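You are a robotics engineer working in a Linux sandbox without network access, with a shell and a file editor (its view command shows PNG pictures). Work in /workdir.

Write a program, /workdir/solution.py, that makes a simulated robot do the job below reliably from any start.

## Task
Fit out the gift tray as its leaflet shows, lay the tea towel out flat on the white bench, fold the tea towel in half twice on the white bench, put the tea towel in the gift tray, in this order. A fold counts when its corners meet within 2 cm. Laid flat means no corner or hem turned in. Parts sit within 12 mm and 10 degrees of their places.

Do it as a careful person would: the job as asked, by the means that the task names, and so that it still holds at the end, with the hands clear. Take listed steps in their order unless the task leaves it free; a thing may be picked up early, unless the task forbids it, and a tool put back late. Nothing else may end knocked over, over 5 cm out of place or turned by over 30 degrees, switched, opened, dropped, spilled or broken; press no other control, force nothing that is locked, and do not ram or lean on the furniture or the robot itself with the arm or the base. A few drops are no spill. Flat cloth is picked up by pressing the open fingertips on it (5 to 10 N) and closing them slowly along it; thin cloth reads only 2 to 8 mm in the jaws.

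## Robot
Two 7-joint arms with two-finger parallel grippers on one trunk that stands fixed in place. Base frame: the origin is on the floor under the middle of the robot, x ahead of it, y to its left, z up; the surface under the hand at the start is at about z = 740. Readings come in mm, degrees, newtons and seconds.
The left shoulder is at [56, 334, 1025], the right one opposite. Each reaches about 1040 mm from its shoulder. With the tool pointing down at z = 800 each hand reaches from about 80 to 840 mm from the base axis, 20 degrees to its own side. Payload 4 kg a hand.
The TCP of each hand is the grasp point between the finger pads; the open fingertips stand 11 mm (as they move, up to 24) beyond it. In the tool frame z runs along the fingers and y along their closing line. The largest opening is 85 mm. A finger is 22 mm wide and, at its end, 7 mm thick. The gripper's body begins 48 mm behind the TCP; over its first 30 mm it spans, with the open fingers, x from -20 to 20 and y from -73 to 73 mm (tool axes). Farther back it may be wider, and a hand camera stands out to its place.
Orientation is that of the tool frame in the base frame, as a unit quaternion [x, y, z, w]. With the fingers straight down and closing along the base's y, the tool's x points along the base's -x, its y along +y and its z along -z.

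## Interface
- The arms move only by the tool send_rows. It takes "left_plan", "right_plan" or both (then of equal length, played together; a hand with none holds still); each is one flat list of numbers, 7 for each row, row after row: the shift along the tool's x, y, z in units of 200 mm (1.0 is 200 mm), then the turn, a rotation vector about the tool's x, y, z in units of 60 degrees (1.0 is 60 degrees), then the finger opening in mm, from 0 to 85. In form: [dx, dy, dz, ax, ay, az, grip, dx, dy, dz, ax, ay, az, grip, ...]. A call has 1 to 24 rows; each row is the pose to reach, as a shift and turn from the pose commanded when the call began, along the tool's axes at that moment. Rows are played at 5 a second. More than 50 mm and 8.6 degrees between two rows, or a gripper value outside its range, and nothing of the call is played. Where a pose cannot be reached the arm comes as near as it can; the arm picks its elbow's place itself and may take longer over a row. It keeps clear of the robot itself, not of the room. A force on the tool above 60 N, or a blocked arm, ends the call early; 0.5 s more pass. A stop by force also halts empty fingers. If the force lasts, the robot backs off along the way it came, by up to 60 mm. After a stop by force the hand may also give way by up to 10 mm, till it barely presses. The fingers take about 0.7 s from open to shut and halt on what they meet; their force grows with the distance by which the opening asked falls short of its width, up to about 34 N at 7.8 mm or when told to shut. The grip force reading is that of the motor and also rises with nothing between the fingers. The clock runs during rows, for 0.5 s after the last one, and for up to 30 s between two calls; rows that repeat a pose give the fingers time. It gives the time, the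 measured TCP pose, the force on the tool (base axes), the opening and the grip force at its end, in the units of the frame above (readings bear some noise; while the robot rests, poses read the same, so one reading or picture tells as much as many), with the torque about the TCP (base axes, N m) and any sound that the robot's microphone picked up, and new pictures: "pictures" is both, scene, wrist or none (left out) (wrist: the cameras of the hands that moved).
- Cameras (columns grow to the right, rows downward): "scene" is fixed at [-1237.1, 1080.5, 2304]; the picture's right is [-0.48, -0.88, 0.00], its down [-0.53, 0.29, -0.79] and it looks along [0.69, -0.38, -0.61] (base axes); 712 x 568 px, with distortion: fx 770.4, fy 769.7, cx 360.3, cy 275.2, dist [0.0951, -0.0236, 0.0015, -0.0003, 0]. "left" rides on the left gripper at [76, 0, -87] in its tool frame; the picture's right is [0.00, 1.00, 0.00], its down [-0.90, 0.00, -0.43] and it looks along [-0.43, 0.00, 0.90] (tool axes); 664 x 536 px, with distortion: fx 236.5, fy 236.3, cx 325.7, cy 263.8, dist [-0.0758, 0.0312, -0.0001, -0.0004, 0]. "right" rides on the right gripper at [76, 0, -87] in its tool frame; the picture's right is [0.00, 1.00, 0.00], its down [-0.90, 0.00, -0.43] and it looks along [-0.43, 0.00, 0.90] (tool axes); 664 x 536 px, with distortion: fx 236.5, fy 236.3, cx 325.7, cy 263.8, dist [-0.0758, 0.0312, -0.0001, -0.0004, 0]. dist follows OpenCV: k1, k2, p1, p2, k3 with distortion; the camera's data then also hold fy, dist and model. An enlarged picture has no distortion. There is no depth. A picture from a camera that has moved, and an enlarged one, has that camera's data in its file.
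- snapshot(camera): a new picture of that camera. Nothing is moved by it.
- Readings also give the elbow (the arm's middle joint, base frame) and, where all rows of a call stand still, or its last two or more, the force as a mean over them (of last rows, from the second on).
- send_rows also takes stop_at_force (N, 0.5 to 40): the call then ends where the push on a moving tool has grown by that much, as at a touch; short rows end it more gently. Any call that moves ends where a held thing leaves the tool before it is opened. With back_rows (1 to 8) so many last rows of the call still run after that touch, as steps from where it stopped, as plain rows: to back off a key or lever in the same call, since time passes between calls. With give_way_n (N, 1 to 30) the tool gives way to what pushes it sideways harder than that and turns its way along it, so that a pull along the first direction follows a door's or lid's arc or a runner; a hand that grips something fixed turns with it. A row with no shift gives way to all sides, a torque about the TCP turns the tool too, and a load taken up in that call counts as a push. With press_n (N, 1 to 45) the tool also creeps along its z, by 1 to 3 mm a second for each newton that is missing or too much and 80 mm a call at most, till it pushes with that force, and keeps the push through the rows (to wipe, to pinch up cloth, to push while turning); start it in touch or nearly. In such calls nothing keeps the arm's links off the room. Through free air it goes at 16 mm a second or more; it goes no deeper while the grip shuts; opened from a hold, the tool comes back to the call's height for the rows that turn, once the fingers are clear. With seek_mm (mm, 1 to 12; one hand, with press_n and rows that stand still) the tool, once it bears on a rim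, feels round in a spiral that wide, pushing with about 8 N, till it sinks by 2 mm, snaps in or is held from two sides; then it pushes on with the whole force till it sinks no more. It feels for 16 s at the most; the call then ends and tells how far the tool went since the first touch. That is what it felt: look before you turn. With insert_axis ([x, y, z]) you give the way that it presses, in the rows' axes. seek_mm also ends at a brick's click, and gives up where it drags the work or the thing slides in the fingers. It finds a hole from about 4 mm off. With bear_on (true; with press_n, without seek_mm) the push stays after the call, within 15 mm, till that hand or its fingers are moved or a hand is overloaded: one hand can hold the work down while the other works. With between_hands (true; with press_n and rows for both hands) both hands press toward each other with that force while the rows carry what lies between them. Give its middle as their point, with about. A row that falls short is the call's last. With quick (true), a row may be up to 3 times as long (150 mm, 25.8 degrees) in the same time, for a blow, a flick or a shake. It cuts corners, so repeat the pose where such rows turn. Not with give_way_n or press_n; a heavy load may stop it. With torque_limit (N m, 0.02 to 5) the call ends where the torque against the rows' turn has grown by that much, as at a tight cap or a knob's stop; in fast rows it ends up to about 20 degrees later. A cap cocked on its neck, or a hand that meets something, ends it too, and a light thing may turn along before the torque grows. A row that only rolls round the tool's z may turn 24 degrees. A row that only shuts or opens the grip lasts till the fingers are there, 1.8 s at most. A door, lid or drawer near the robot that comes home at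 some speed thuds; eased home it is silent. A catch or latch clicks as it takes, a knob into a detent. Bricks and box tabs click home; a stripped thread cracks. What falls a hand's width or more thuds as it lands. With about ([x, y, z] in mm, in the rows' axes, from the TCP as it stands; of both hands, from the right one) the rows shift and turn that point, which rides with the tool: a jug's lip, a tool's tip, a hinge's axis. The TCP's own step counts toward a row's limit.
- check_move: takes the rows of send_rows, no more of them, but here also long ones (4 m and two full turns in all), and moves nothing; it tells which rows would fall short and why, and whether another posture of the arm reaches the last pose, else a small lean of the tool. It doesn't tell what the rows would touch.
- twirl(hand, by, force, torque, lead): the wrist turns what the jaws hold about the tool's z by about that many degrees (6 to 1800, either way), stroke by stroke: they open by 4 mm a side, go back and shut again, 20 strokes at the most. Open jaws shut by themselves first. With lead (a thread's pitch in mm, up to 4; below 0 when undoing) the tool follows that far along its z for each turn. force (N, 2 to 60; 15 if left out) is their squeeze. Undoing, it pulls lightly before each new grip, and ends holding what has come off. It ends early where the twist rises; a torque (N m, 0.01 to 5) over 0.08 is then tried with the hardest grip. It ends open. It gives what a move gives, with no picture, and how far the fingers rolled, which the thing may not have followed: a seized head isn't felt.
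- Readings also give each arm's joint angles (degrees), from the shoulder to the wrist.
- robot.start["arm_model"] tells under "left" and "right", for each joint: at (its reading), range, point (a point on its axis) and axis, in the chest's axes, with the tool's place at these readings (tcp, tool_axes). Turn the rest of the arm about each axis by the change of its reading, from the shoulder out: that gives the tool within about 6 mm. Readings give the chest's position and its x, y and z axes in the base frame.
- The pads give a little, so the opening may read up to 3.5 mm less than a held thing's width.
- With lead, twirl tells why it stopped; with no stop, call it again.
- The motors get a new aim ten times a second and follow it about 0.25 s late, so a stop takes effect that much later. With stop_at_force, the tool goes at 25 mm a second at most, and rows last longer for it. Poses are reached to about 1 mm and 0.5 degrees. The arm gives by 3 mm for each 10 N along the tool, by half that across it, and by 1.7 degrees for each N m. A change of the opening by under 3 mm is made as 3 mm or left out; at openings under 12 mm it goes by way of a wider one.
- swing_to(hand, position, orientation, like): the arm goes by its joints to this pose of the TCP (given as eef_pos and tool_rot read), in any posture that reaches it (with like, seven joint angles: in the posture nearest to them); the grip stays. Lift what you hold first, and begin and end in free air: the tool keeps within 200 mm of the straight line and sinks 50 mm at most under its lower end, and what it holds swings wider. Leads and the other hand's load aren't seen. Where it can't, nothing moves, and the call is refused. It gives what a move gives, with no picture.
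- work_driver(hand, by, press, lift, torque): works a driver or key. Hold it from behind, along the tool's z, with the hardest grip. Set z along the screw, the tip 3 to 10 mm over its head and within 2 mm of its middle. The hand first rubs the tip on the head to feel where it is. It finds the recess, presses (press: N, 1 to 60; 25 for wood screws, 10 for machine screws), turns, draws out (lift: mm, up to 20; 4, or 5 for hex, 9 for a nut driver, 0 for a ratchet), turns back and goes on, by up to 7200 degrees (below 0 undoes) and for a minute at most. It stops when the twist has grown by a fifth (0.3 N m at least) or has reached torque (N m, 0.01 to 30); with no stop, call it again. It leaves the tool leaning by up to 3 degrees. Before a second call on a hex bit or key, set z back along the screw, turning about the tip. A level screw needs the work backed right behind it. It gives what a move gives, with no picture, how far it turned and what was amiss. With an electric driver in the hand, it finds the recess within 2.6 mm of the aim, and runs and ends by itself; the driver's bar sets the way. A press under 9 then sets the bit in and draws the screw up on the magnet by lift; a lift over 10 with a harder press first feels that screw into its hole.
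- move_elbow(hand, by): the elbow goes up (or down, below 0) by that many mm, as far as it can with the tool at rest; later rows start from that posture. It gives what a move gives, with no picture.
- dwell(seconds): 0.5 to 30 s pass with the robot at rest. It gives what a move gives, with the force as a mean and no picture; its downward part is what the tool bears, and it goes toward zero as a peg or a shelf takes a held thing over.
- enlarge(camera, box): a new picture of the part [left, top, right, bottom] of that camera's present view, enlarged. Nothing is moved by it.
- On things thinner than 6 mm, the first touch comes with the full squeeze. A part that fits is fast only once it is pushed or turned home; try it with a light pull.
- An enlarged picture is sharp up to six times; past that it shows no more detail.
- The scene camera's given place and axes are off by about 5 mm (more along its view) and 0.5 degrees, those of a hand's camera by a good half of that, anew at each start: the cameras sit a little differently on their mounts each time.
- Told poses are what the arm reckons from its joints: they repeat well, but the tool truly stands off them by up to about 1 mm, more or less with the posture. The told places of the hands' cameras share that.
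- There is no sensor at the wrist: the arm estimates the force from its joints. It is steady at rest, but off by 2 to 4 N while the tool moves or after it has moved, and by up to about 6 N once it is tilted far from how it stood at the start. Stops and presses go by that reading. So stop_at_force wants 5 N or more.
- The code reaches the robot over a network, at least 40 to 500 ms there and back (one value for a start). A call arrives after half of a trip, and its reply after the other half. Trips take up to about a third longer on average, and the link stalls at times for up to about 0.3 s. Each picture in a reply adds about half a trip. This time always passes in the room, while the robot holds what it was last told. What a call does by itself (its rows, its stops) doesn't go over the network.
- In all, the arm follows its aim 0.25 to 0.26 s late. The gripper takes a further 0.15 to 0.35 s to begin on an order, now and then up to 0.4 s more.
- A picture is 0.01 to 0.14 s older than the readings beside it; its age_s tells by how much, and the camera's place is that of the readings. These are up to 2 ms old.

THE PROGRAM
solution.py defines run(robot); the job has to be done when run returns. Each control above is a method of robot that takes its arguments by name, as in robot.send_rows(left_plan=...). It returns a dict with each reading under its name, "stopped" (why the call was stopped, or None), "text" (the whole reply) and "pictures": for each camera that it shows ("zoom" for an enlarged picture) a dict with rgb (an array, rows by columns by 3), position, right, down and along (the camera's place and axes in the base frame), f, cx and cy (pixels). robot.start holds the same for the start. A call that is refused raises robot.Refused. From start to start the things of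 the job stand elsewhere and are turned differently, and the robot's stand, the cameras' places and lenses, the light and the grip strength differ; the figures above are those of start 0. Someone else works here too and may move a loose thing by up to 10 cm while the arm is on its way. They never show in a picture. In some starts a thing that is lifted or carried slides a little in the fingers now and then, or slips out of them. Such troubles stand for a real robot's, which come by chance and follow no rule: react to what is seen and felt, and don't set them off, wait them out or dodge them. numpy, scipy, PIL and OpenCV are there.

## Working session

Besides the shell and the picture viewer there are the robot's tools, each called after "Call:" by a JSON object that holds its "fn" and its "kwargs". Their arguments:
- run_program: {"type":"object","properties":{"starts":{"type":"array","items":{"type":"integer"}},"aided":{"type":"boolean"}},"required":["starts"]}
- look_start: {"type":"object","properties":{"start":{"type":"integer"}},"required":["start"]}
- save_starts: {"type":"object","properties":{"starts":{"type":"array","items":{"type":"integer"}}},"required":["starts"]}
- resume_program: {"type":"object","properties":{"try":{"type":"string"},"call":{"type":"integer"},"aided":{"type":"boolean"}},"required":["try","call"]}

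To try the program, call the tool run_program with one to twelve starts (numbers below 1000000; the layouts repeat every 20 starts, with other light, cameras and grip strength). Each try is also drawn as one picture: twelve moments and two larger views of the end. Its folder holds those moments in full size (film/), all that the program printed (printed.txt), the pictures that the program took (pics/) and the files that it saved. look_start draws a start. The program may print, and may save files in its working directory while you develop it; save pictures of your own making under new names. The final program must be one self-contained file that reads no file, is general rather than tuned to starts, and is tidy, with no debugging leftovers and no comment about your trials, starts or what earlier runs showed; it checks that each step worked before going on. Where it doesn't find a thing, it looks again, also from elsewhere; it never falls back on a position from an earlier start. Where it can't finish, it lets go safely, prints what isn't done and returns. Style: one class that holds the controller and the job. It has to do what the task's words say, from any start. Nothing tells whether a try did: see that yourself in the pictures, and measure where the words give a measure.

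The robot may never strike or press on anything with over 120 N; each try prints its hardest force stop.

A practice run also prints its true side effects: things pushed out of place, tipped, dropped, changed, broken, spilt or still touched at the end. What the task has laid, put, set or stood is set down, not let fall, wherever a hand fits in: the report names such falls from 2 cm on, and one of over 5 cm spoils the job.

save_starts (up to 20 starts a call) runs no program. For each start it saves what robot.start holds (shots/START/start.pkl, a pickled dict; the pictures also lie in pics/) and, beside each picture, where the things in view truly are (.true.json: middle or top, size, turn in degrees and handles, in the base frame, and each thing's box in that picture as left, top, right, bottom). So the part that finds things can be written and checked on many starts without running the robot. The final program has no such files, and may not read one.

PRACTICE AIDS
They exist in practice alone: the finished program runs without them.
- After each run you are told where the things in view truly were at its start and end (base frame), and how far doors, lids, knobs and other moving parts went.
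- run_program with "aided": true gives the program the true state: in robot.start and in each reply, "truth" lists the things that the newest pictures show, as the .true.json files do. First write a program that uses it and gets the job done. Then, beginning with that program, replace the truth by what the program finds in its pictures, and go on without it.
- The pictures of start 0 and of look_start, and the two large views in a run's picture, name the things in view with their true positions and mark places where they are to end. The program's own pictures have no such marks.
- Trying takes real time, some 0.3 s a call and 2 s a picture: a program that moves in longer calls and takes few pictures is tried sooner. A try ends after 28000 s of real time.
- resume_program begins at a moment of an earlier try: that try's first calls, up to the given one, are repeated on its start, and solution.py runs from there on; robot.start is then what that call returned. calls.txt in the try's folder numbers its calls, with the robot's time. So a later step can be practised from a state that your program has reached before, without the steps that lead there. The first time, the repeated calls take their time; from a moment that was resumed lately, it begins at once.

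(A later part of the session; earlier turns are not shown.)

```bash
cd /workdir; sed -n 516,640p dev/p/3towel.py; cat dev/p/9run.py
```

```text
        """Turns the doubled towel, held by its middle line, lays it down folded and opens the fingers round the new fold."""
        start, x = self.line(), np.clip(self.depth(200) - 190, 135, 200)
        self.carry_line([(*(start + share * ((x, 110, 0) - start)), 190, 25 * share) for share in np.linspace(0, 1, 7)])
        self.lay_folded(x, 150)
        self.work_upper_fingers((14, 28, 42, 42, 42))
        self.settle()
        places = raster(self.tip('left')[:2] + (-40, 160), (90, 150), 1.5)
        cloth, _, _ = towel_in(self.picture('left'), places, True, BENCH + 6)
        if not len(cloth) or not 105 < np.percentile(cloth[:, 1], 99) - self.tip('left')[1] < 175:
            raise Stuck("the twice folded tea towel's layers have come apart")

    def work_upper_fingers(self, openings, deeper=0):
        """Moves only the upper fingers, so that the lower ones stay under the fold."""
        upward = {hand: self.axes[hand][:, 1] * np.sign(self.axes[hand][2, 1]) for hand in HANDS}
        self.play({hand: [self.shifted(hand, upward[hand] * (opening - self.grip[hand]) / 2 + (0, deeper, 0), opening) for opening in openings]
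                   for hand in HANDS})

    def even_up(self):
        """Draws the top layer of the towel in the tray till its corner meets the others."""
        for last in (False, False, False, True):
            cloth, stripes = self.look_in_tray()
            corner, way, lack = quarter(cloth, stripes)
            excess = oblong(cloth)[1] - FOLDED
            if excess.max() > 30 or excess.min() < -14:
                break
            miss = np.hypot(max(abs(lack[0]), excess[0]), max(lack[1], excess[1] - 9))
            if miss < 13 or (last or lack[1] < 8) and miss < self.leeway:
                return
            if last or lack[1] < 8:
                break
            self.tug(corner - 20 * heading(way) - STRIPE * heading(way + 90), (lack - (0, 5)) @ (heading(way), heading(way + 90)))
        raise Stuck("the folded tea towel's corners don't meet")

    def tug(self, place, shift):
        """Draws the top layer along with a light touch of the shut fingers."""
        at, axes = eased('left', *pose(vec(place, TRAY_FLOOR + 6), 180), free=self.off_leaflet)
        self.go('left', (at + 60 * UP, axes, 0), (at + 15 * UP, axes), rest=1)
        self.go('left', (at, axes), (at + vec(shift, 0), axes), (at + vec(shift, 12), axes), step=6)
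        self.go('left', self.shifted('left', 70 * UP))

    def put_away(self):
        """Takes the folded towel by its last fold and draws it over the boxes into the tray's wide bay."""
        self.work_upper_fingers((42, 32, 21, 10, 0, 0, 0), 4)
        x, bay = self.line()[0], ((215, 236, 15), (190, 164, 15), (81, 165, 15), (14, 122, 10), (-51, 55, 3), (-94, 15, 0))
        self.carry_line([(x, FOLD + 40, 0, 30, 50), (x, 243, 0, 125, 45), (x, 270, 0, 185, 45), (x, 270, 0, 236, 35)])
        self.carry_line([(*(self.in_tray(0, y, 0) - self.spot(0, 0))[:2], self.skew, height, roll) for y, height, roll in bay])
        # The fold sinks away from the finger that stays over the layers.
        rows = ((0, 0, 0), (4, 0, 14), (8, 0, 22), (11, 0, 28), (11, 0, 28), (11, 10, 28), (11, 35, 28), (11, 65, 28), (11, 95, 28))
        self.play({hand: [self.shifted(hand, vec(-y * heading(self.skew + 90), z), opening) for y, z, opening in rows] for hand in HANDS})

    def fetch(self):
        """If the towel lies in the tray, takes it out by one of its butterflies and lays it on the bench."""
        pic, places = self.view_tray(), raster(self.tray, TRAY / 2, 1.5)
        printed = places[ndimage.binary_opening(green(tints(pic, places, TRAY_FLOOR + 12, 0.8)), iterations=2)]
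        if not len(printed):
            return
        place = printed[np.argmin(np.linalg.norm(printed - self.in_tray(0, -32, 0)[:2], axis=1))]
        self.go('left', (*pose(vec(place, PART_TOP + 25), 180), 50))
        self.go('left', pose(vec(place, TRAY_FLOOR), 180), step=12, stop_at_force=12)
        self.play({'left': [self.shifted('left', 0)] * 4}, press_n=8)
        if self.nip(['left']):
            raise Stuck("the tea towel wasn't pinched up")
        self.go('left', self.shifted('left', 330 * UP))
        self.unfurl()

    # The job

    def fit_out(self):
        """Puts into the tray those of the leaflet's parts that don't show at their places."""
        pic = self.view_tray()
        if not self.divider_shows(pic):
            self.fit_in_divider()
        for colour in BOXES:
            if not self.box_shows(pic, colour):
                self.fit_in_box(colour)

    def fold_and_stow(self):
        """One go at the towel; raises Stuck as soon as a step hasn't come out well enough."""
        self.done = 1
        hems, marks = self.spread()
        self.done, self.leeway = 2, np.interp(self.reply['t'], (PATIENCE / 3, PATIENCE), (15, 19))
        self.fold_once(np.array([ends(hem) for hem in hems]), marks)
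        cloth = self.doubled()
        self.view_tray()
        self.pinch_doubled(cloth)
        self.fold_again()
        self.done = 3
        self.put_away()
        self.even_up()
        self.done = 4

    def work(self):
        self.survey()
        self.fit_out()
        self.measure_bench()
        for goes_left in range(11, -1, -1):
            try:
                if self.done:
                    self.fetch()
                    self.fit_out()
                return self.fold_and_stow()
            except Stuck as trouble:
                self.note(trouble)
                self.put_down()
                if self.reply['t'] > PATIENCE or not goes_left:
                    raise

    def give_up(self):
        """Sets down whatever the hands hold and takes them clear."""
        if self.done:
            self.put_down()
        for hand in filter(self.holding, HANDS):
            self.go(hand, self.shifted(hand, UP * (BENCH - self.tip(hand)[2])), step=12, stop_at_force=12)
            self.let_go(hand, min(85, self.width(hand) + 12))
        for hand in HANDS:
            self.park(hand)


def run(robot):
    job = GiftJob(robot)
    try:
        job.work()
    except (Stuck, robot.Refused) as trouble:
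        print(f"Stopped: {trouble}. Not done: {', '.join(STEPS[job.done:])}.")
        job.give_up()
```

```bash
cd /workdir; sed -n 1,75p dev/p/0head.py; grep -n '^def \|^class ' dev/p/0head.py
```

```text
"""Fits out the gift tray, then spreads the tea towel, folds it twice and lays it in the tray.

Lengths are in mm and angles in degrees, in the robot's base frame.
"""
import re

import cv2
import numpy as np
from scipy import ndimage
from scipy.optimize import least_squares
from scipy.spatial import cKDTree
from scipy.spatial.transform import Rotation

UP = np.array([0.0, 0.0, 1.0])
HANDS = ('left', 'right')
SIDE, OTHER = {'left': 1, 'right': -1}, {'left': 'right', 'right': 'left'}
SHOULDER = {'left': np.array([60.0, 330.0, 1025.0]), 'right': np.array([60.0, -330.0, 1025.0])}
UPPER_ARM, FOREARM, HAND = 421.0, 314.0, 310.0
TIP = 23.5
CAMERA = np.array([76.0, 0.0, -87.0])
# Parts of a hand camera's view; the fingers hide what lies under row 290.
VIEW, WIDE, CLOSE, BROAD = (160, 0, 500, 290), (180, 0, 664, 290), (190, 20, 470, 290), (120, 0, 532, 290)

BENCH = 740.0
TRAY, TRAY_FLOOR, RIM, SLOT = 264.0, 744.0, 770.0, 70.0
DIVIDER, PART_HEIGHT, BOX_WIDTH, PART_TOP = 263.0, 42.0, 50.0, 787.0
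# The leaflet's boxes in its order: length, place along the narrow bay, and where the bay has room to lower it.
BOXES = {'pink': (110.0, 76.0, (55.0, 102.5)), 'blue': (75.0, -17.5, (-40.0, 102.5)), 'yellow': (65.0, -92.0, (-90.0, 104.0))}
BOX_ROW, BOX_GRIP = 104.5, 33.0
TOWEL, DOUBLED, FOLDED, STRIPE = (313.0, 433.0), (313.0, 216.0), (215.0, 160.0), 18.0
# For each hand: where the towel hangs from it, the other hand's bearing and joints when it reaches for the towel,
# and how far aside that hand looks from, so as to have the bare wall behind the towel.
HANGING = {'left': ((550, 300), 55, (55, 30, 0, 130, 0, -70, 0), (145, 60)),
           'right': ((520, 200), -65, (-90, 62, -65, 113, -35, 58, 125), (55, -55))}
FOLD = 126.0  # how far from the tray's side the folds are laid
EYE, HIGHEST = 1005.0, 1525.0
FACING = {'left': 120.0, 'right': 270.0}
STEPS = ('fit out the gift tray', 'lay the tea towel out flat', 'fold it in half twice', 'put it in the gift tray')
PATIENCE = 6000.0  # seconds, after which nothing is begun anew
# Warmth and greenness against the white bench.
HUE = {'pink': (0.03, -0.11), 'blue': (-0.22, -0.02), 'yellow': (0.24, 0.075)}
BLEACHED = (0.135, 0.088)  # yellow in strong light


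class Stuck(Exception):
    """A step can't be finished."""


def vec(*parts):
    return np.hstack(parts).astype(float)


def unit(v):
    return np.asarray(v, float) / max(np.linalg.norm(v), 1e-9)


def heading(degrees):
    return vec(np.cos(np.radians(degrees)), np.sin(np.radians(degrees)))


def bearing(v):
    return np.degrees(np.arctan2(v[1], v[0]))


def wrapped(angle, middle=0.0, period=360.0):
    return middle + (angle - middle + period / 2) % period - period / 2


def turned(vector):
    return Rotation.from_rotvec(vector, degrees=True).as_matrix()


def downward(yaw, lean=0.0, roll=0.0):
    """Tool axes for fingers pointing down; lean tips them about their closing line, roll along it."""
    return Rotation.from_euler('ZYX', [yaw, 180 - lean, roll], degrees=True).as_matrix()
45:class Stuck(Exception):
49:def vec(*parts):
53:def unit(v):
57:def heading(degrees):
61:def bearing(v):
65:def wrapped(angle, middle=0.0, period=360.0):
69:def turned(vector):
73:def downward(yaw, lean=0.0, roll=0.0):
78:def pose(tip, yaw, lean=0.0, roll=0.0):
84:def camera_pose(place, z, yaw):
88:def level(at, way, back=0.0):
96:def posture(hand, at, axes):
104:def strain(hand, at, axes, reach=685):
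112:def twist(hand, at, axes):
117:def turn_between(hand, start, goal):
124:def tilted(at, axes, turn, pivot=None):
130:def eased(hand, at, axes, pivot=None, free=lambda at, axes: True):
142:def reaching(hand, tip, yaw):
146:def hull(opening):
152:def lift(points, z):
156:def raster(centre, half, step):
162:def project(pic, points):
174:def sample(pic, places, z):
184:def tints(pic, places, z, blur=0):
195:def bench_colour(pic):
209:def likeness(tint, name, spread):
218:def beige(tint):
222:def purple(tint):
226:def green(tint):
230:def best_rectangle(score, places, size, angles, rim, gap):
246:def outline(pic, centre, angle, size, z, span, pieces, strength):
262:def misfit(points, sides, angle, size):
269:def corrected(pic, fix):
276:def fit_rim(pic, centre, angle, whole):
293:def calibrate(pics, centre, angle):
313:def spot_box(pic, colour, places, z, allowed=True):
320:def face_plane(pics, centre, aside):
332:def fit_box(pics, colour, centre, angle):
348:def fit_divider(pic, centre, angle, z=PART_TOP):
365:def straight_edge(slope):
373:def towel_in(pic, places, allowed, z=BENCH + 3, warmest=0.25):
396:def hanging_tip(pic, place, way, leftmost):
412:def crossing(eyes, points):
418:def ends(points):
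425:def extent(points):
429:def near(points, place, radius):
433:def stripe_corner(cloth, stripe, end, body=None):
442:def hem_corners(cloth, stripe):
451:def outermost(cloth, stripes, way):
464:def tips(cloth, stripes):
469:def corner_gap(cloth, stripe):
474:def flaw(cloth, stripe):
479:def narrowing(hems):
484:def lies_square(hems):
490:def astray(hem, other):
500:def followed(points, marks, moved):
512:def oblong(cloth):
522:def pinched_layers(pic, place, turn):
538:def quarter(cloth, stripes):
```

```bash
cd /workdir; grep -n "self.touching('left', hem\|pinch_doubled" -A3 dev/p_058/3towel.py | head -30; sed -n 505,552p dev/p/0head.py; for s in 120 121 122 123 124 125 126 127 129 130 135 136; do echo "== $s"; grep -B1 -E 'FOLD1' runs/059_start$s/log.txt | grep -v '^--' | cut -c1-200; done
```

```text
482:    def pinch_doubled(self, cloth):
483-        """Pinches up the doubled towel at the ends of its middle line, till the lower layer comes along at the hems too."""
484-        middle, _, turn, _ = oblong(cloth)
485-        out = heading(turn + 90)
--
490:            touch = self.touching('left', hem - inset * out, [270 + turn], 50, 18)
491-            self.pinch(dict(poses, left=touch), force)
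492-            if self.drawn_in(hem, turn) > 22 and self.width('left') < 7.5:
493-                return self.take_line()
--
591:        self.pinch_doubled(self.doubled())
592-        self.fold_again()
593-        cloth = self.even_up(self.look_folded, BENCH)
594-        self.done = 3
        turn = np.exp(1j * np.angle(np.vdot(old - old.mean(), new - new.mean())))
        if np.abs(turn * (old - old.mean()) - new + new.mean()).max() < 12:
            now = turn * (points @ (1, 1j) - old.mean()) + new.mean()
            return np.stack([now.real, now.imag], -1)
    raise Stuck("the tea towel's upper half doesn't lie flat")


def oblong(cloth):
    """The least rectangle round the cloth: middle, size along x and y, turn, and the widest gap at its corners."""
    turn = wrapped(cv2.minAreaRect(np.float32(cloth))[2], 0, 90)
    axes = np.array([heading(turn), heading(turn + 90)])
    local = cloth @ axes.T
    low, high = np.percentile(local, (0.3, 99.7), axis=0)
    gap = max(np.linalg.norm(local - (x, y), axis=1).min() for x in (low[0], high[0]) for y in (low[1], high[1]))
    return (low + high) / 2 @ axes, high - low, turn, gap


def pinched_layers(pic, place, turn):
    """For the far and the near side of a pinch at the doubled towel's short hems: how far the upper layer
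    is drawn in, and how far the lower layer sticks out from under it."""
    tint = tints(pic, place + raster((0, 0), (185, 60), 1) @ (heading(turn), heading(turn + 90)), BENCH + 3, 0.8)
    found = []
    for side in (tint[270:], tint[100::-1]):
        stripe = purple(side) & (side[..., 2] > -1.3)
        hem = np.flatnonzero(stripe.sum(0) > 3).max(initial=30)
        band = slice(max(hem - 30, 0), max(hem - 15, 1))
        row = np.argmax(stripe[:, band].mean(1) > 0.3) + 3
        profile = np.median(np.nan_to_num(side[:, band]), 1)
        fall = ndimage.gaussian_filter1d(profile[:, 0] + 0.7 * profile[:, 1], 1.5, order=1) * (ndimage.minimum_filter1d(profile[:, 2], 9) > -0.7)
        found.append((TOWEL[0] / 2 - STRIPE - 85 - row, np.argmin(vec(fall[row + 10:row + 46], 0)) + 10 - STRIPE))
    return np.transpose(found)


def quarter(cloth, stripes):
    """Of the twice folded towel: the top layer's corner, the bearing of its long hem, and the way from it to the corner
    of the layers below, along that hem and across it."""
    long = [stripe for stripe in stripes if extent(stripe) > 185]
    if not long:
        raise Stuck("the folded tea towel's top layer doesn't lie flat")
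    stripe = min(long, key=lambda stripe: stripe[:, 1].mean())
    end = max(ends(stripe), key=lambda point: point[0])
    way = bearing(near(stripe, end, 20).mean(0) - near(stripe, end, 90).mean(0))
    middle = near(stripe, end, 30).mean(0)
    corner = middle + (end - middle) @ heading(way) * heading(way) + STRIPE * heading(way + 90)
    along, across = (cloth - corner) @ heading(way), (cloth - corner) @ heading(way + 90)
    jut = np.percentile(across[(along > -45) & (along < -8)], 99.5)
    below = along[(across > 3) & (along > -60)] if jut > 8 else along[(across > -48) & (across < -10)]
    return corner, way, vec(np.percentile(below, 99), jut)
== 120
#236 t509 lookl [327,224] a0 ['228/200', '213/215']  m8 | 0.54 [[-2,327,1],[24,330,2],[338,311,1],[312,346,2]] [26,43,314,314,340,288]
FOLD1 t509 true [26,-35] [26,3]
#386 t860 lookl [314,216] a0 ['213/215', '214/214']  m7 | 0.51 [[331,329,3],[333,322,5],[18,322,6],[15,327,2]] [7,7,316,315,313,318]
FOLD1 t860 true [-2,7] [-3,5]
#611 t1344 lookl [321,216] a-1 ['214/214', '214/214']  m7 | 0.52 [[329,325,3],[318,310,18],[14,324,10],[15,327,8]] [23,3,314,304,315,303]
FOLD1 t1344 true [11,15] [1,3]
== 121
#226 t506 lookl [316,218] a0 ['211/217', '208/220']  m8 | 0.52 [[331,319,8],[327,326,2],[12,326,1],[18,322,11]] [10,12,313,315,319,309]
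FOLD1 t506 true [-4,7] [-6,4]
#473 t1097 lookl [316,217] a-0 ['211/217', '207/221']  m7 | 0.51 [[15,322,7],[18,327,7],[330,323,4],[329,325,5]] [5,2,314,312,315,311]
FOLD1 t1097 true [1,-2] [3,5]
== 122
#253 t549 lookl [313,214] a0 ['213/215', '211/217']  m7 | 0.52 [[16,326,1],[22,324,6],[335,318,8],[328,326,5]] [8,11,312,313,319,306]
FOLD1 t549 true [-7,8] [-6,2]
#478 t1058 lookl [314,216] a1 ['213/215', '213/215']  m7 | 0.5 [[324,327,5],[327,319,6],[9,322,2],[10,329,1]] [8,7,314,318,315,317]
FOLD1 t1058 true [-3,8] [1,7]
== 123
#232 t557 lookl [315,216] a0 ['214/214', '211/217']  m7 | 0.5 [[14,329,1],[21,325,3],[337,322,6],[330,329,1]] [8,11,316,316,323,309]
FOLD1 t557 true [-7,7] [-7,4]
#514 t1250 lookl [320,212] a0 ['211/217', '199/229']  m6 | 0.49 [[327,323,1],[318,320,4],[9,312,1],[12,297,1]] [9,15,316,309,318,306]
FOLD1 t1250 true [9,3] [3,-15]
== 124
#221 t534 lookl [313,216] a0 ['211/217', '208/220']  m7 | 0.52 [[13,324,1],[19,322,3],[332,321,7],[329,326,1]] [6,8,316,313,319,310]
FOLD1 t534 true [-3,5] [-6,2]
#653 t1585 lookl [312,217] a-1 ['211/217', '211/217']  m6 | 0.52 [[331,324,4],[331,311,2],[18,314,7],[18,322,11]] [13,8,313,313,313,313]
FOLD1 t1585 true [0,13] [0,8]
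== 125
#304 t647 lookl [317,215] a1 ['213/215', '213/215']  m8 | 0.52 [[330,321,7],[328,327,1],[15,326,3],[20,317,9]] [8,11,310,313,315,308]
FOLD1 t647 true [-2,6] [-5,9]
== 126
#249 t548 lookl [316,217] a-0 ['213/215', '211/217']  m7 | 0.51 [[325,326,2],[323,313,9],[11,323,6],[14,326,7]] [14,4,311,312,314,309]
FOLD1 t548 true [2,13] [3,3]
#442 t981 lookl [318,218] a0 ['213/215', '208/220']  m7 | 0.51 [[325,317,3],[316,320,13],[4,323,6],[13,322,2]] [13,9,312,312,321,303]
FOLD1 t981 true [9,-3] [9,-1]
== 127
#519 t1163 lookl [316,216] a1 ['213/215', '211/217']  m7 | 0.51 [[329,331,1],[327,323,3],[11,316,8],[13,325,11]] [8,9,316,316,318,314]
FOLD1 t1163 true [2,8] [2,9]
== 129
#257 t616 lookl [319,218] a0 ['213/215', '205/223']  m8 | 0.52 [[323,325,3],[333,308,6],[21,328,1],[9,323,1]] [19,13,314,312,302,324]
FOLD1 t616 true [10,-17] [12,5]
== 130
#252 t552 lookl [316,216] a0 ['214/214', '211/217']  m8 | 0.5 [[334,318,7],[330,327,3],[18,330,1],[18,320,15]] [10,17,316,312,316,312]
FOLD1 t552 true [-4,9] [0,10]
#759 t1695 lookl [316,215] a0 ['214/214', '214/214']  m8 | 0.5 [[329,322,4],[326,328,4],[11,330,3],[24,295,16]] [6,39,306,315,318,304]
FOLD1 t1695 true [-3,6] [-13,35]
== 135
#328 t788 lookl [320,216] a1 ['213/215', '211/217']  m8 | 0.51 [[323,320,9],[318,327,1],[5,326,1],[9,322,7]] [11,8,314,313,318,309]
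FOLD1 t788 true [-5,7] [-4,4]
#470 t1128 lookl [321,218] a0 ['208/220', '213/215']  m6 | 0.52 [[16,315,3],[7,330,3],[325,329,1],[330,315,2]] [17,14,314,318,309,323]
FOLD1 t1128 true [-5,14] [-9,15]
#681 t1649 lookl [333,212] a-3 ['213/215', '202/226']  m7 | 0.51 [[4,312,1],[32,323,5],[347,284,1],[322,305,1]] [30,32,318,317,344,290]
FOLD1 t1649 true [25,-21] [28,11]
== 136
#228 t508 lookl [311,215] a0 ['214/214', '211/217']  m7 | 0.5 [[-3,326,1],[3,327,3],[316,326,2],[312,322,1]] [6,5,315,313,319,309]
FOLD1 t508 true [-4,-4] [-6,-1]
#439 t1001 lookl [320,214] a0 ['214/214', '214/214']  m8 | 0.51 [[6,318,4],[10,328,3],[327,326,1],[320,321,3]] [10,8,314,317,321,310]
FOLD1 t1001 true [7,5] [4,10]
```

```bash
cd /workdir; for s in 120 123 125 127; do echo "== $s"; grep -v -E 'TRIAL|reset|  low |grab|stretch' runs/059_start$s/log.txt | cut -c1-175 | awk '!(/pinch l \[/ && /y2[67][0-9] l18/)' | tail -n +1 | head -90; done
```

```text
== 120
      [div [428 -12 847] y-91 t0]
      [div [430 -10 797] y-90 t0]
      [div [430  -9 778] y-90 t0]
      [div [430 -11 765] y-90 t0]
      [pink [486  21 839] y89 t0]
      [pink [486  21 815] y89 t0]
      [pink [485  20 776] y89 t0]
      [pink [506  22 776] y89 t1]
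      [pink [506  22 765] y89 t0]
      [blue [393  20 834] y-91 t0]
      [blue [390  22 813] y-91 t1]
      [blue [390  21 773] y-91 t0]
      [blue [413  23 773] y-91 t0]
      [blue [413  23 765] y-91 t0]
      [yellow [340  23 836] y89 t0]
      [yellow [342  23 812] y89 t0]
      [yellow [341  24 772] y89 t0]
      [yellow [341  23 765] y89 t0]
#113 t217 lookl [254,210] a-9 []  m4 | 0.27 [[147,320,1],[79,191,1],[315,196,1],[223,368,1]] [145,195,89,236,208,228]
#117   pinch l [213,328] y115 l0 z-0 w6.9>4.5
#181 t372 lookr [217,507] a-2 ['119/309', '416/12']  m8 | 0.51 [[246,404,4],[48,37,1],[247,187,2],[53,557,53]] [417,420,251,249,217,522]
#185   pinch r [48,78] y152 l0 z-0 w3.3>3.3
#191   pinch l [209,377] y147 l0 z-1 w3.6>2.7
      LAY -1
#204 t427 lookl [246,429] a-5 ['427/1', '418/10'] n[68,117] m10 | 0.75 [[64,465,3],[78,48,7],[238,29,2],[270,460,1]] [417,432,206,161,469,454]
#208   pinch l [251,412] y175 l0 z-1 w2.4>2.4 r [220,75] y177 l0 z-1 w2.7>2.7
      LAY 1
#221 t469 lookl [310,440] a-0 ['424/4', '432/4'] n[1,-1] m15 | 0.99 [[25,476,1],[22,44,1],[339,44,1],[339,469,1]] [432,425,314,317,534,530]
FLAT t469 foot [-22.  455.8] 0.99
#225   pinch l [319,257] y179 l0 z-1 w3.3>3.3 r [43,260] y178 l0 z-1 w2.7>2.7
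#236 t509 lookl [327,224] a0 ['228/200', '213/215']  m8 | 0.54 [[-2,327,1],[24,330,2],[338,311,1],[312,346,2]] [26,43,314,314,340,288]
FOLD1 t509 true [26,-35] [26,3]
#236 t509 !! the doubled tea towel's corners don't meet
#239 t514 fetch () -> None
#243 t519 lookl [328,225] a0 ['228/200', '213/215']  m8 | 0.54 [[-2,327,1],[24,330,2],[338,311,1],[312,346,2]] [26,43,314,314,340,288]
#247   pinch l [17,290] y186 l15 z2 w3.3>2.7
#321 t694 lookr [230,505] a-3 ['425/3']  m9 | 0.52 [[222,189,1],[61,542,78],[271,405,1],[59,35,5]] [395,426,224,262,221,512]
#325   pinch r [63,76] y330 l0 z-0 w3.6>3.3
#331   pinch l [234,378] y150 l0 z-2 w6.0>2.4
      LAY -1
#347 t761 lookl [241,430] a3 ['423/5', '403/25'] n[110,94] m10 | 0.75 [[259,74,1],[235,493,10],[78,451,6],[80,52,3]] [419,399,180,162,418,467]
#351   pinch l [222,432] y184 l0 z-1 w3.3>2.7 r [237,111] y184 l0 z-1 w2.4>2.4
      LAY 1
#364 t805 lookl [312,430] a0 ['427/2', '423/5'] n[-1,1] m15 | 1.0 [[337,54,1],[334,484,2],[19,474,1],[24,49,1]] [430,425,313,315,526,534]
      STROKE smooth l[39,462]+[-1,12] r[42,63]+[-1,-1]
#371 t821 lookl [312,430] a0 ['429/3', '432/3'] n[-1,1] m15 | 1.0 [[337,54,1],[334,484,2],[19,482,2],[24,49,1]] [430,433,313,315,533,534]
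FLAT t821 foot [-22.  455.8] 1.0
#375   pinch l [317,269] y180 l0 z-1 w2.7>2.4 r [38,265] y180 l0 z-1 w3.3>2.7
#386 t860 lookl [314,216] a0 ['213/215', '214/214']  m7 | 0.51 [[331,329,3],[333,322,5],[18,322,6],[15,327,2]] [7,7,316,315,313,318]
FOLD1 t860 true [-2,7] [-3,5]
   #392 short right [410. 174. 778.] for [411. 178. 791.] [ 46.  58. -20.  66.  20.  59.  22.]
   #392 short left [410. 367. 785.] for [409. 366. 793.] [-38.  38. -24. 120.  -6.  30. -66.]
#392   pinch r [179,120] y270 l0 z-1 w2.4>2.4 l [179,305] y269 l18 z5 w7.2>2.1
#437   pinch l [176,300] y270 l17 z5 w2.4>2.4
#446   pinch l [177,299] y269 l17 z5 w2.1>2.1
#459 t1008 !! the doubled tea towel's layers don't come along alike
#468 t1033 fetch () -> None
#472 t1037 lookl [170,146] a27 []  m2 | 0.14 [[242,275,2],[180,274,1],[209,224,1],[227,238,1]] [62,22,39,57,60,59]
#476   pinch l [95,238] y212 l2 z2 w7.2>6.9
#553 t1203 lookr [214,506] a0 ['106/322', '406/22']  m7 | 0.52 [[95,32,1],[231,421,19],[62,549,26],[270,175,10]] [412,428,226,212,518,249]
#557   pinch r [241,200] y204 l4 z-1 w2.7>2.7
      LAY -1
#572 t1246 lookl [219,434] a10 ['426/3', '201/227']  m8 | 0.65 [[254,64,1],[161,467,19],[25,456,3],[117,132,2]] [413,336,152,137,453,338]
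#576   pinch l [163,435] y199 l0 z-1 w2.1>2.1 r [227,101] y190 l0 z-1 w2.7>2.7
      LAY 1
#589 t1289 lookl [308,429] a-1 ['417/11', '426/2'] n[8,13] m15 | 0.97 [[331,56,1],[330,471,15],[29,483,8],[29,57,1]] [415,426,302,301,523,512]
      STROKE smooth l[318,451]+[8,15] r[313,70]+[17,-7]
#596 t1305 lookl [312,428] a0 ['426/2', '427/1'] n[5,0] m15 | 0.99 [[351,58,1],[333,479,15],[29,483,7],[36,57,1]] [421,426,315,304,533,516]
FLAT t1305 foot [-22.  455.8] 0.99
#600   pinch l [327,271] y181 l0 z-1 w2.4>2.4 r [51,270] y181 l0 z-1 w2.7>2.7
#611 t1344 lookl [321,216] a-1 ['214/214', '214/214']  m7 | 0.52 [[329,325,3],[318,310,18],[14,324,10],[15,327,8]] [23,3,314,304,315,303]
FOLD1 t1344 true [11,15] [1,3]
#611 t1344 !! the doubled tea towel's corners don't meet
#614 t1349 fetch () -> None
#618 t1354 lookl [321,216] a-1 ['216/212', '211/217']  m7 | 0.52 [[329,325,3],[318,310,18],[14,324,10],[15,327,8]] [23,3,314,304,315,303]
#622   pinch l [25,150] y179 l10 z1 w9.9>9.9
#662 t1455 lookr [230,508] a2 ['228/200']  m7 | 0.48 [[62,21,1],[263,335,19],[61,547,44],[221,267,12]] [373,324,293,293,527,80]
#666   pinch r [233,348] y216 l26 z4 w2.4>2.1
      LAY -1
#679 t1498 lookl [302,312] a0 ['253/175', '255/173']  m9 | 0.66 [[241,63,1],[38,127,2],[47,376,1],[244,374,1]] [212,197,311,249,368,321]
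#683   pinch l [30,333] y152 l15 z2 w3.9>3.6
#722 t1596 lookr [236,504] a-5 ['338/90']  m7 | 0.53 [[21,26,4],[240,357,15],[61,547,74],[274,203,14]] [397,409,308,267,527,157]
#726   pinch r [244,223] y211 l6 z-0 w2.7>2.7
      LAY -1
#741 t1640 lookl [255,408] a0 ['412/16', '388/40'] n[80,84] m10 | 0.73 [[256,1,1],[241,411,15],[46,424,8],[68,23,7]] [410,401,189,195,472,424]
#745   pinch l [243,359] y191 l0 z-1 w8.4>2.4 r [234,70] y181 l0 z-1 w1.5>1.5
      LAY 1
   #747 stopped: in row 2 (right hand): the held thing left the tool
#748 t1663 !! the tea towel was lost on the way
#756 t1682 lookl [166,179] a9 []  m2 | 0.17 [[259,161,10],[202,201,19],[133,244,2],[127,250,1]] [70,8,159,83,151,91]
== 123
      [div [381  90 843] y-90 t0]
      [div [381  92 797] y-90 t0]
      [div [381  91 785] y-90 t1]
      [div [381  92 772] y-90 t1]
      [div [381  91 765] y-90 t1]
      [pink [433 122 842] y-90 t1]
      [pink [436 125 820] y-89 t0]
      [pink [436 124 778] y-90 t1]
      [pink [457 127 778] y-90 t0]
      [pink [457 126 765] y-91 t0]
      [blue [419 324 842] y90 t1]
      [blue [340 124 842] y90 t2]
      [blue [341 125 820] y90 t1]
      [blue [341 123 780] y90 t2]
      [blue [363 126 779] y90 t2]
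      [blue [363 127 765] y90 t0]
      [yellow [291 124 840] y-90 t0]
      [yellow [291 127 820] y-90 t0]
      [yellow [291 125 779] y-90 t0]
      [yellow [290 125 765] y-90 t0]
#117 t252 lookl [194,242] a30 []  m2 | 0.27 [[280,354,1],[175,260,1],[410,233,14],[332,389,16]] [140,174,64,236,178,203]
#121   pinch l [220,248] y234 l0 z1 w6.8>6.0
#164 t373 lookr [242,522] a-4 ['434/16']  m7 | 0.54 [[275,219,1],[61,549,88],[258,362,1],[9,47,1]] [402,401,316,285,144,512]
#168   pinch r [240,240] y217 l22 z2 w2.8>2.8
      LAY -1
#185 t421 lookl [251,424] a-2 ['423/5', '380/48'] n[120,69] m9 | 0.75 [[73,22,3],[121,398,4],[277,432,1],[262,-1,1]] [379,433,190,159,457,423]
#189   pinch l [255,387] y177 l0 z-1 w7.2>3.6 r [242,70] y177 l0 z-1 w2.4>2.4
      LAY 1
#203 t471 lookl [309,435] a-1 ['426/2', '415/13'] n[2,2] m15 | 0.97 [[31,32,1],[31,452,1],[346,462,4],[342,36,3]] [420,426,311,315,533,519]
      STROKE smooth l[50,441]+[-8,19] r[49,49]+[-1,-1]
#210 t489 lookl [313,433] a-0 ['427/1', '429/2'] n[-5,8] m15 | 1.0 [[29,32,1],[26,466,1],[343,468,4],[342,39,4]] [434,429,313,317,537,531]
FLAT t489 foot [ 14.  371.4] 1.0
      STROKE bring_in_reach l[323,209]+[0,-84] r[75,205]+[0,-84]
#217 t512 lookl [314,380] a0 ['376/52', '280/148'] n[-1,-14] m13 | 0.9 [[24,-2,1],[28,384,1],[344,385,4],[337,0,4]] [386,385,313,316,502,492]
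#221   pinch l [323,171] y179 l0 z-2 w2.8>2.8 r [47,170] y179 l2 z-1 w3.2>2.8
#232 t557 lookl [315,216] a0 ['214/214', '211/217']  m7 | 0.5 [[14,329,1],[21,325,3],[337,322,6],[330,329,1]] [8,11,316,316,323,309]
FOLD1 t557 true [-7,7] [-7,4]
#238   pinch r [175,124] y270 l0 z-1 w4.4>4.4 l [175,313] y269 l17 z2 w8.8>2.8
#247   pinch l [174,314] y270 l17 z4 w2.8>2.4
#265   pinch l [175,308] y270 l17 z5 w6.4>2.4
#310   pinch l [175,308] y269 l17 z4 w4.8>4.8
#341 t816 !! the doubled tea towel's layers don't come along alike
#350 t843 fetch () -> None
#354 t849 lookl [150,160] a4 []  m1 | 0.14 [[241,289,2],[224,273,1],[225,294,1],[246,289,1]] [23,21,5,21,16,27]
#358   pinch l [143,225] y113 l8 z1 w11.2>6.0
#451 t1069 lookr [239,525] a-3 ['369/59']  m8 | 0.53 [[263,239,8],[63,553,62],[278,363,6],[18,44,5]] [376,411,313,292,124,514]
#455   pinch r [47,75] y283 l0 z-1 w3.2>3.2
#461   pinch l [239,344] y139 l0 z-1 w2.8>2.4
      LAY -1
#475 t1132 lookl [264,434] a0 ['421/7', '316/112'] n[82,17] m10 | 0.8 [[277,22,1],[267,447,1],[66,445,4],[58,47,7]] [425,398,220,201,472,451]
#479   pinch l [253,402] y186 l0 z-1 w3.2>2.8 r [254,66] y184 l0 z-1 w3.2>3.2
      LAY 1
#492 t1181 lookl [308,436] a1 ['426/2', '427/3'] n[2,1] m15 | 0.99 [[345,40,4],[334,467,1],[24,463,1],[30,32,1]] [427,431,315,310,531,530]
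FLAT t1181 foot [ 14.  371.4] 0.99
      STROKE bring_in_reach l[320,207]+[0,-84] r[75,205]+[0,-84]
#499 t1203 lookl [310,375] a0 ['372/56', '376/52'] n[2,2] m12 | 0.88 [[345,6,1],[338,382,1],[26,382,1],[33,-3,1]] [376,385,312,312,493,491]
   #503 short left [499. 326. 784.] for [501. 326. 790.] [-26.  47. -42. 106.  44.  45. -41.]
   #503 short right [226. 327. 784.] for [226. 332. 796.] [ 78.  66.   9.  44. -11.  72. -69.]
#503   pinch l [318,169] y181 l0 z-1 w2.4>2.4 r [45,170] y180 l2 z-1 w2.8>2.4
#514 t1250 lookl [320,212] a0 ['211/217', '199/229']  m6 | 0.49 [[327,323,1],[318,320,4],[9,312,1],[12,297,1]] [9,15,316,309,318,306]
FOLD1 t1250 true [9,3] [3,-15]
#514 t1250 !! the doubled tea towel's corners don't meet
#517 t1257 fetch () -> None
#521 t1263 lookl [320,212] a0 ['211/217', '199/229']  m6 | 0.49 [[327,323,1],[318,320,4],[9,312,1],[12,297,1]] [9,15,316,309,318,306]
#525   pinch l [24,152] y174 l24 z4 w10.8>10.4
#565 t1376 lookr [241,537] a-3 ['406/22']  m7 | 0.49 [[28,39,23],[275,371,3],[56,552,79],[157,200,2]] [414,374,207,294,516,207]
#569   pinch r [44,80] y311 l0 z-1 w10.0>10.0
#575   pinch l [235,347] y144 l0 z-1 w2.8>2.8
      LAY -1
#589 t1442 lookl [253,405] a-0 ['354/74', '403/25'] n[73,68] m9 | 0.72 [[75,51,27],[71,439,4],[274,439,3],[218,33,2]] [388,409,146,203,436,431]
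#593   pinch l [49,400] y174 l0 z-0 w11.2>11.2 r [57,70] y164 l0 z1 w2.8>1.6
      LAY -1
   #603 stopped: in row 2 (right hand): the held thing left the tool
#604 t1479 !! the tea towel was lost on the way
#612 t1502 lookl [159,208] a26 []  m2 | 0.17 [[214,215,1],[222,216,7],[223,263,2],[122,272,5]] [10,101,108,47,48,114]
#616   pinch l [84,266] y262 l16 z4 w3.2>3.2
#674 t1666 lookr [259,528] a-4 ['399/29']  m8 | 0.56 [[221,388,14],[21,42,6],[289,206,1],[53,550,50]] [399,420,236,314,194,510]
#678   pinch r [254,228] y215 l19 z2 w4.0>3.6
      LAY -1
TIME UP
== 125
      [div [480 -10 848] y-90 t1]
      [div [480  -9 796] y-90 t1]
      [div [480  -9 789] y-90 t1]
      [div [479 -10 778] y-90 t0]
      [div [479 -11 766] y-90 t0]
      [pink [535 377 763] y-85 t3]
   #56 stopped: in row 15 (left hand): the held thing left the tool
      [pink [535 129 761] y-89 t0]
   #69 stopped: in row 13 (left hand): the held thing left the tool
      [pink [535  21 841] y-90 t0]
      [pink [535  22 819] y-90 t0]
      [pink [535  22 778] y-90 t0]
      [pink [555  23 780] y-90 t0]
      [pink [556  23 765] y-89 t0]
      [blue [441 180 839] y-90 t1]
      [blue [441  21 840] y-90 t0]
      [blue [441  21 819] y-90 t1]
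      [blue [441  21 779] y-90 t0]
      [blue [463  23 778] y-90 t1]
      [blue [463  23 765] y-89 t0]
      [yellow [388  22 841] y-91 t1]
      [yellow [390  23 819] y-90 t0]
      [yellow [390  22 779] y-91 t0]
      [yellow [388  23 765] y-87 t0]
#142 t260 lookl [209,215] a0 []  m3 | 0.26 [[275,316,1],[205,197,1],[428,193,5],[367,364,1]] [138,181,103,223,196,232]
#146   pinch l [246,202] y245 l0 z1 w2.7>2.7
#189 t374 !! the hanging tea towel's lowest corner wasn't seen
   #191 short left [ 527.  303. 1661.] for [ 526.  302. 1681.] [  0.  13. -45.   2.  42.  90.  89.]
#197 t402 lookl [158,350] a-39 []  m6 | 0.29 [[305,308,2],[424,418,3],[325,258,1],[143,164,2]] [162,204,216,188,53,378]
#201   pinch l [150,255] y139 l0 z0 w3.0>3.0
#244 t501 lookr [231,469] a-6 ['246/182', '118/310']  m7 | 0.51 [[262,350,1],[-32,66,-16],[229,214,4],[59,554,70]] [409,385,295,300,139,503]
#248   pinch r [189,233] y216 l7 z1 w2.7>2.7
      LAY -1
#265 t547 lookl [261,427] a-5 ['416/12', '326/102'] n[51,109] m8 | 0.74 [[305,425,2],[230,9,10],[64,32,2],[51,365,22]] [422,333,261,167,461,398]
#269   pinch l [281,382] y176 l0 z-1 w10.3>10.3 r [225,57] y162 l2 z-1 w6.1>1.9
      LAY 1
#282 t592 lookl [312,442] a0 ['427/2', '421/7'] n[4,7] m15 | 1.0 [[337,452,2],[331,19,4],[24,26,1],[27,452,6]] [433,426,310,307,528,529]
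      STROKE smooth l[45,438]+[-8,1] r[43,40]+[-1,-13]
#289 t607 lookl [312,441] a1 ['426/2', '432/1'] n[-4,8] m15 | 0.99 [[333,451,2],[331,20,4],[24,16,1],[20,449,6]] [431,433,313,307,533,529]
FLAT t607 foot [ 14.  401.4] 0.99
#293   pinch l [316,235] y180 l0 z-1 w2.3>2.3 r [38,233] y180 l0 z-1 w2.7>2.7
#304 t647 lookl [317,215] a1 ['213/215', '213/215']  m8 | 0.52 [[330,321,7],[328,327,1],[15,326,3],[20,317,9]] [8,11,310,313,315,308]
FOLD1 t647 true [-2,6] [-5,9]
   #310 short right [460. 176. 777.] for [462. 180. 791.] [53. 60.  4. 58. -4. 62. 42.]
   #310 short left [458. 372. 785.] for [459. 373. 792.] [-36.  42. -24. 111.  -3.  35. -71.]
#310   pinch r [176,121] y270 l0 z-2 w4.9>4.9 l [174,310] y270 l17 z3 w4.2>4.2
#346   pinch l [174,311] y270 l17 z3 w8.7>8.7
#364   pinch l [172,305] y270 l17 z3 w6.8>6.1
#373   pinch l [173,311] y270 l17 z4 w2.3>2.3
#382   pinch l [174,310] y270 l17 z5 w2.3>2.3
#400   pinch l [173,298] y270 l17 z3 w3.4>3.4
#409   pinch l [172,304] y270 l17 z4 w7.2>2.7
#413 t863 !! the doubled tea towel's layers don't come along alike
#422 t887 fetch () -> None
#426 t892 lookl [158,149] a-19 []  m2 | 0.13 [[182,250,1],[160,224,1],[145,239,1],[144,237,1]] [34,2,40,21,38,20]
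#430   pinch l [120,213] y254 l0 z5 w6.8>4.2
#552 t1137 lookr [197,499] a-2 ['311/117']  m5 | 0.44 [[57,43,17],[224,349,8],[64,543,67],[195,228,1]] [348,347,231,258,502,124]
#556   pinch r [63,80] y312 l0 z-3 w2.7>2.7
#562   pinch l [191,387] y253 l0 z-1 w2.3>2.3
      LAY -1
#580 t1203 lookl [234,437] a5 ['420/13', '271/157']  m9 | 0.69 [[-35,60,-25],[90,415,11],[205,494,18],[208,91,1]] [378,403,246,139,497,344]
#584   pinch l [197,441] y189 l16 z4 w2.3>2.3 r [219,138] y186 l0 z-1 w2.7>2.7
      LAY 1
#597 t1248 lookl [309,446] a0 ['414/14', '407/21'] n[14,-1] m15 | 0.96 [[23,28,9],[64,434,15],[339,454,1],[309,52,1]] [408,403,287,276,530,454]
      STROKE smooth l[57,426]+[-18,30] r[40,43]+[-1,-1]
#604 t1263 lookl [305,427] a0 ['420/16', '412/16'] n[2,2] m14 | 0.95 [[3,42,7],[23,443,18],[317,459,1],[293,54,1]] [401,405,290,294,522,473]
      STROKE smooth l[24,444]+[-10,15] r[20,55]+[-6,-11]
#611 t1278 lookl [306,460] a0 ['421/14', '430/9'] n[-4,4] m15 | 0.99 [[0,33,6],[16,451,13],[313,462,1],[293,54,1]] [418,408,293,297,531,484]
#615   pinch l [293,398] y179 l0 z-1 w2.7>2.7 r [296,106] y175 l1 z-1 w1.9>1.9
      LAY 1
#628 t1321 lookl [312,447] a0 ['421/13', '427/9'] n[2,1] m15 | 0.98 [[21,30,6],[45,445,13],[336,457,2],[319,49,1]] [415,408,298,291,530,481]
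      STROKE smooth l[44,447]+[-9,1] r[38,44]+[-1,-1]
#635 t1336 lookl [312,447] a0 ['423/13', '427/11'] n[-5,4] m15 | 0.98 [[21,30,6],[40,443,12],[335,457,3],[319,49,1]] [413,408,298,295,530,482]
#639   pinch l [316,390] y177 l0 z-1 w3.0>3.0 r [318,99] y177 l6 z-0 w2.3>2.3
      LAY 1
#652 t1379 lookl [309,447] a0 ['415/13', '427/10'] n[10,-5] m15 | 0.97 [[20,28,7],[43,442,12],[329,457,1],[318,54,1]] [414,403,299,286,528,475]
      STROKE smooth l[311,442]+[11,6] r[317,51]+[1,-17]
#659 t1395 lookl [311,444] a-1 ['417/11', '426/10'] n[1,-1] m15 | 0.99 [[20,27,7],[46,440,12],[341,450,1],[315,47,1]] [413,403,295,295,531,476]
      STROKE smooth l[46,443]+[-1,6] r[37,40]+[-1,-6]
#666 t1409 lookl [311,444] a-1 ['417/11', '433/11'] n[-1,-1] m15 | 0.99 [[20,23,6],[46,441,12],[341,450,1],[316,48,1]] [418,402,297,295,534,476]
#670   pinch l [45,395] y179 l0 z-1 w2.7>2.7 r [35,87] y179 l0 z-1 w3.0>3.0
      LAY -1
#683 t1451 lookl [302,427] a0 ['415/13', '358/70'] n[-5,2] m15 | 0.94 [[-4,59,7],[12,451,19],[308,477,1],[288,77,1]] [392,400,292,297,521,465]
#687   pinch l [286,416] y176 l0 z-1 w2.7>2.7 r [287,126] y180 l3 z-1 w2.7>2.7
      LAY 1
#700 t1494 lookl [311,445] a-1 ['412/16', '424/4'] n[8,-5] m15 | 0.98 [[22,28,8],[37,446,21],[332,455,1],[323,57,1]] [418,398,302,295,527,483]
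      STROKE smooth l[314,441]+[9,1] r[317,52]+[1,-21]
#707 t1510 lookl [311,440] a-2 ['415/13', '423/5'] n[-1,1] m15 | 0.98 [[21,25,7],[42,441,20],[343,446,1],[317,43,1]] [416,403,296,301,530,484]
      STROKE smooth l[324,434]+[1,1] r[316,54]+[1,-20]
#714 t1526 lookl [310,433] a-1 ['414/14', '423/5'] n[4,-1] m15 | 0.98 [[21,21,7],[47,435,20],[346,436,1],[317,36,1]] [415,401,296,299,527,482]
== 127
      [div [383 -59 846] y-90 t1]
      [div [382 -59 797] y-90 t0]
      [div [381 -59 786] y-90 t0]
      [div [382 -59 773] y-90 t0]
      [div [382 -60 765] y-90 t0]
      [pink [440  13 836] y90 t0]
      [pink [440 -26 839] y90 t0]
      [pink [437 -28 816] y90 t1]
      [pink [437 -27 776] y90 t0]
      [pink [459 -26 777] y90 t1]
      [pink [459 -26 765] y90 t0]
      [blue [340 -29 840] y90 t6]
      [blue [345 -27 819] y90 t6]
      [blue [344 -28 780] y90 t6]
      [blue [367 -26 779] y90 t6]
      [blue [367 -25 765] y90 t0]
      [yellow [467 583 767] y-94 t0]
      [yellow [293 -25 841] y-91 t1]
      [yellow [295 -24 818] y-91 t0]
      [yellow [295 -25 778] y-91 t0]
      [yellow [293 -25 765] y-88 t0]
#124 t241 lookl [160,222] a1 ['101/327']  m2 | 0.22 [[309,299,1],[221,183,1],[392,169,51],[364,321,3]] [145,161,59,178,162,198]
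#128   pinch l [256,250] y184 l0 z1 w6.1>6.1
#182 t352 !! the hanging tea towel's lowest corner wasn't gripped
#194 t385 lookl [208,308] a40 ['147/281']  m2 | 0.31 [[96,142,7],[288,224,1],[216,3,7],[176,250,1]] [208,250,134,232,183,114]
   #197 stopped: in row 2 (left hand): the held thing left the tool
#199   pinch l [237,41] y163 l20 z3 w1.5>1.5
#255 t539 lookr [200,532] a-0 ['286/142']  m4 | 0.43 [[51,27,20],[227,378,1],[70,534,60],[237,195,15]] [393,380,250,229,508,183]
#259   pinch r [107,48] y210 l3 z-2 w0.0>0.0
#263   pinch r [107,48] y209 l4 z-2 w0.4>0.8
#263 t563 !! the tea towel wasn't pinched up
#272 t588 lookl [173,150] a9 []  m2 | 0.15 [[170,112,1],[267,199,20],[294,157,1],[261,186,1]] [131,43,117,53,131,23]
#276   pinch l [235,233] y206 l0 z3 w6.5>4.8
#306 t650 !! the hanging tea towel's lowest corner wasn't seen
#316 t683 lookl [133,211] a4 []  m2 | 0.16 [[195,256,1],[156,198,29],[115,278,13],[183,168,1]] [75,129,88,91,83,49]
#320   pinch l [186,347] y108 l0 z3 w4.0>4.0
#386 t845 lookr [182,531] a-0 ['393/35']  m5 | 0.4 [[69,30,32],[214,366,1],[58,553,56],[222,184,14]] [367,405,217,249,523,182]
#390   pinch r [102,46] y211 l5 z-1 w0.8>0.8
#394   pinch r [101,46] y211 l5 z-1 w0.0>0.0
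#394 t873 !! the tea towel wasn't pinched up
#403 t900 lookl [149,154] a16 []  m1 | 0.12 [[186,180,2],[237,211,30],[216,234,34],[224,237,1]] [65,34,68,31,69,41]
#407   pinch l [202,224] y76 l0 z4 w6.1>5.1
#457 t1012 lookr [225,492] a-1 ['349/79']  m6 | 0.48 [[55,37,1],[220,407,2],[54,559,43],[265,200,15]] [405,417,266,228,523,212]
#461   pinch r [234,225] y209 l0 z-1 w2.5>2.5
      LAY -1
#472 t1045 lookl [246,446] a8 ['427/1', '309/119'] n[123,70] m8 | 0.64 [[277,57,14],[197,476,1],[70,453,3],[73,36,10]] [426,417,205,129,446,457]
#476   pinch l [187,435] y194 l0 z-1 w2.9>2.9 r [252,101] y185 l0 z-1 w4.0>3.6
      LAY 1
#489 t1089 lookl [306,439] a1 ['423/5', '411/17'] n[5,-1] m15 | 0.96 [[348,29,10],[333,455,1],[26,446,8],[36,30,1]] [426,416,312,307,526,518]
      STROKE smooth l[51,436]+[-1,10] r[52,48]+[-13,-18]
#496 t1105 lookl [307,438] a0 ['418/10', '426/2'] n[2,-1] m15 | 0.97 [[340,26,10],[333,448,1],[20,443,5],[26,13,1]] [422,430,314,313,525,532]
      STROKE smooth l[314,434]+[10,7] r[320,39]+[1,-13]
#503 t1121 lookl [310,440] a-0 ['432/1', '426/2'] n[-2,2] m15 | 0.98 [[340,15,7],[343,448,1],[26,446,5],[26,16,1]] [433,430,314,317,533,535]
FLAT t1121 foot [  0. 388.] 0.98
#507   pinch l [323,232] y179 l0 z-1 w2.9>2.9 r [45,234] y179 l0 z-1 w2.9>2.9
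#519 t1163 lookl [316,216] a1 ['213/215', '211/217']  m7 | 0.51 [[329,331,1],[327,323,3],[11,316,8],[13,325,11]] [8,9,316,316,318,314]
FOLD1 t1163 true [2,8] [2,9]
#525   pinch r [174,125] y270 l0 z-1 w4.0>4.0 l [166,314] y271 l18 z3 w2.9>2.5
#543   pinch l [169,303] y270 l17 z4 w4.0>3.6
#579   pinch l [168,305] y270 l17 z5 w6.5>2.5
#597   pinch l [168,315] y271 l17 z3 w2.1>2.1
#615   pinch l [168,315] y271 l17 z2 w3.2>3.2
#624   pinch l [169,309] y270 l17 z5 w6.5>6.1
#628 t1398 !! the doubled tea towel's layers don't come along alike
#638 t1426 fetch () -> None
#642 t1431 lookl [148,173] a33 []  m2 | 0.15 [[220,281,1],[203,294,2],[182,243,1],[223,250,1]] [21,41,31,55,53,48]
#646   pinch l [209,197] y124 l0 z4 w3.2>3.2
TIME UP
```

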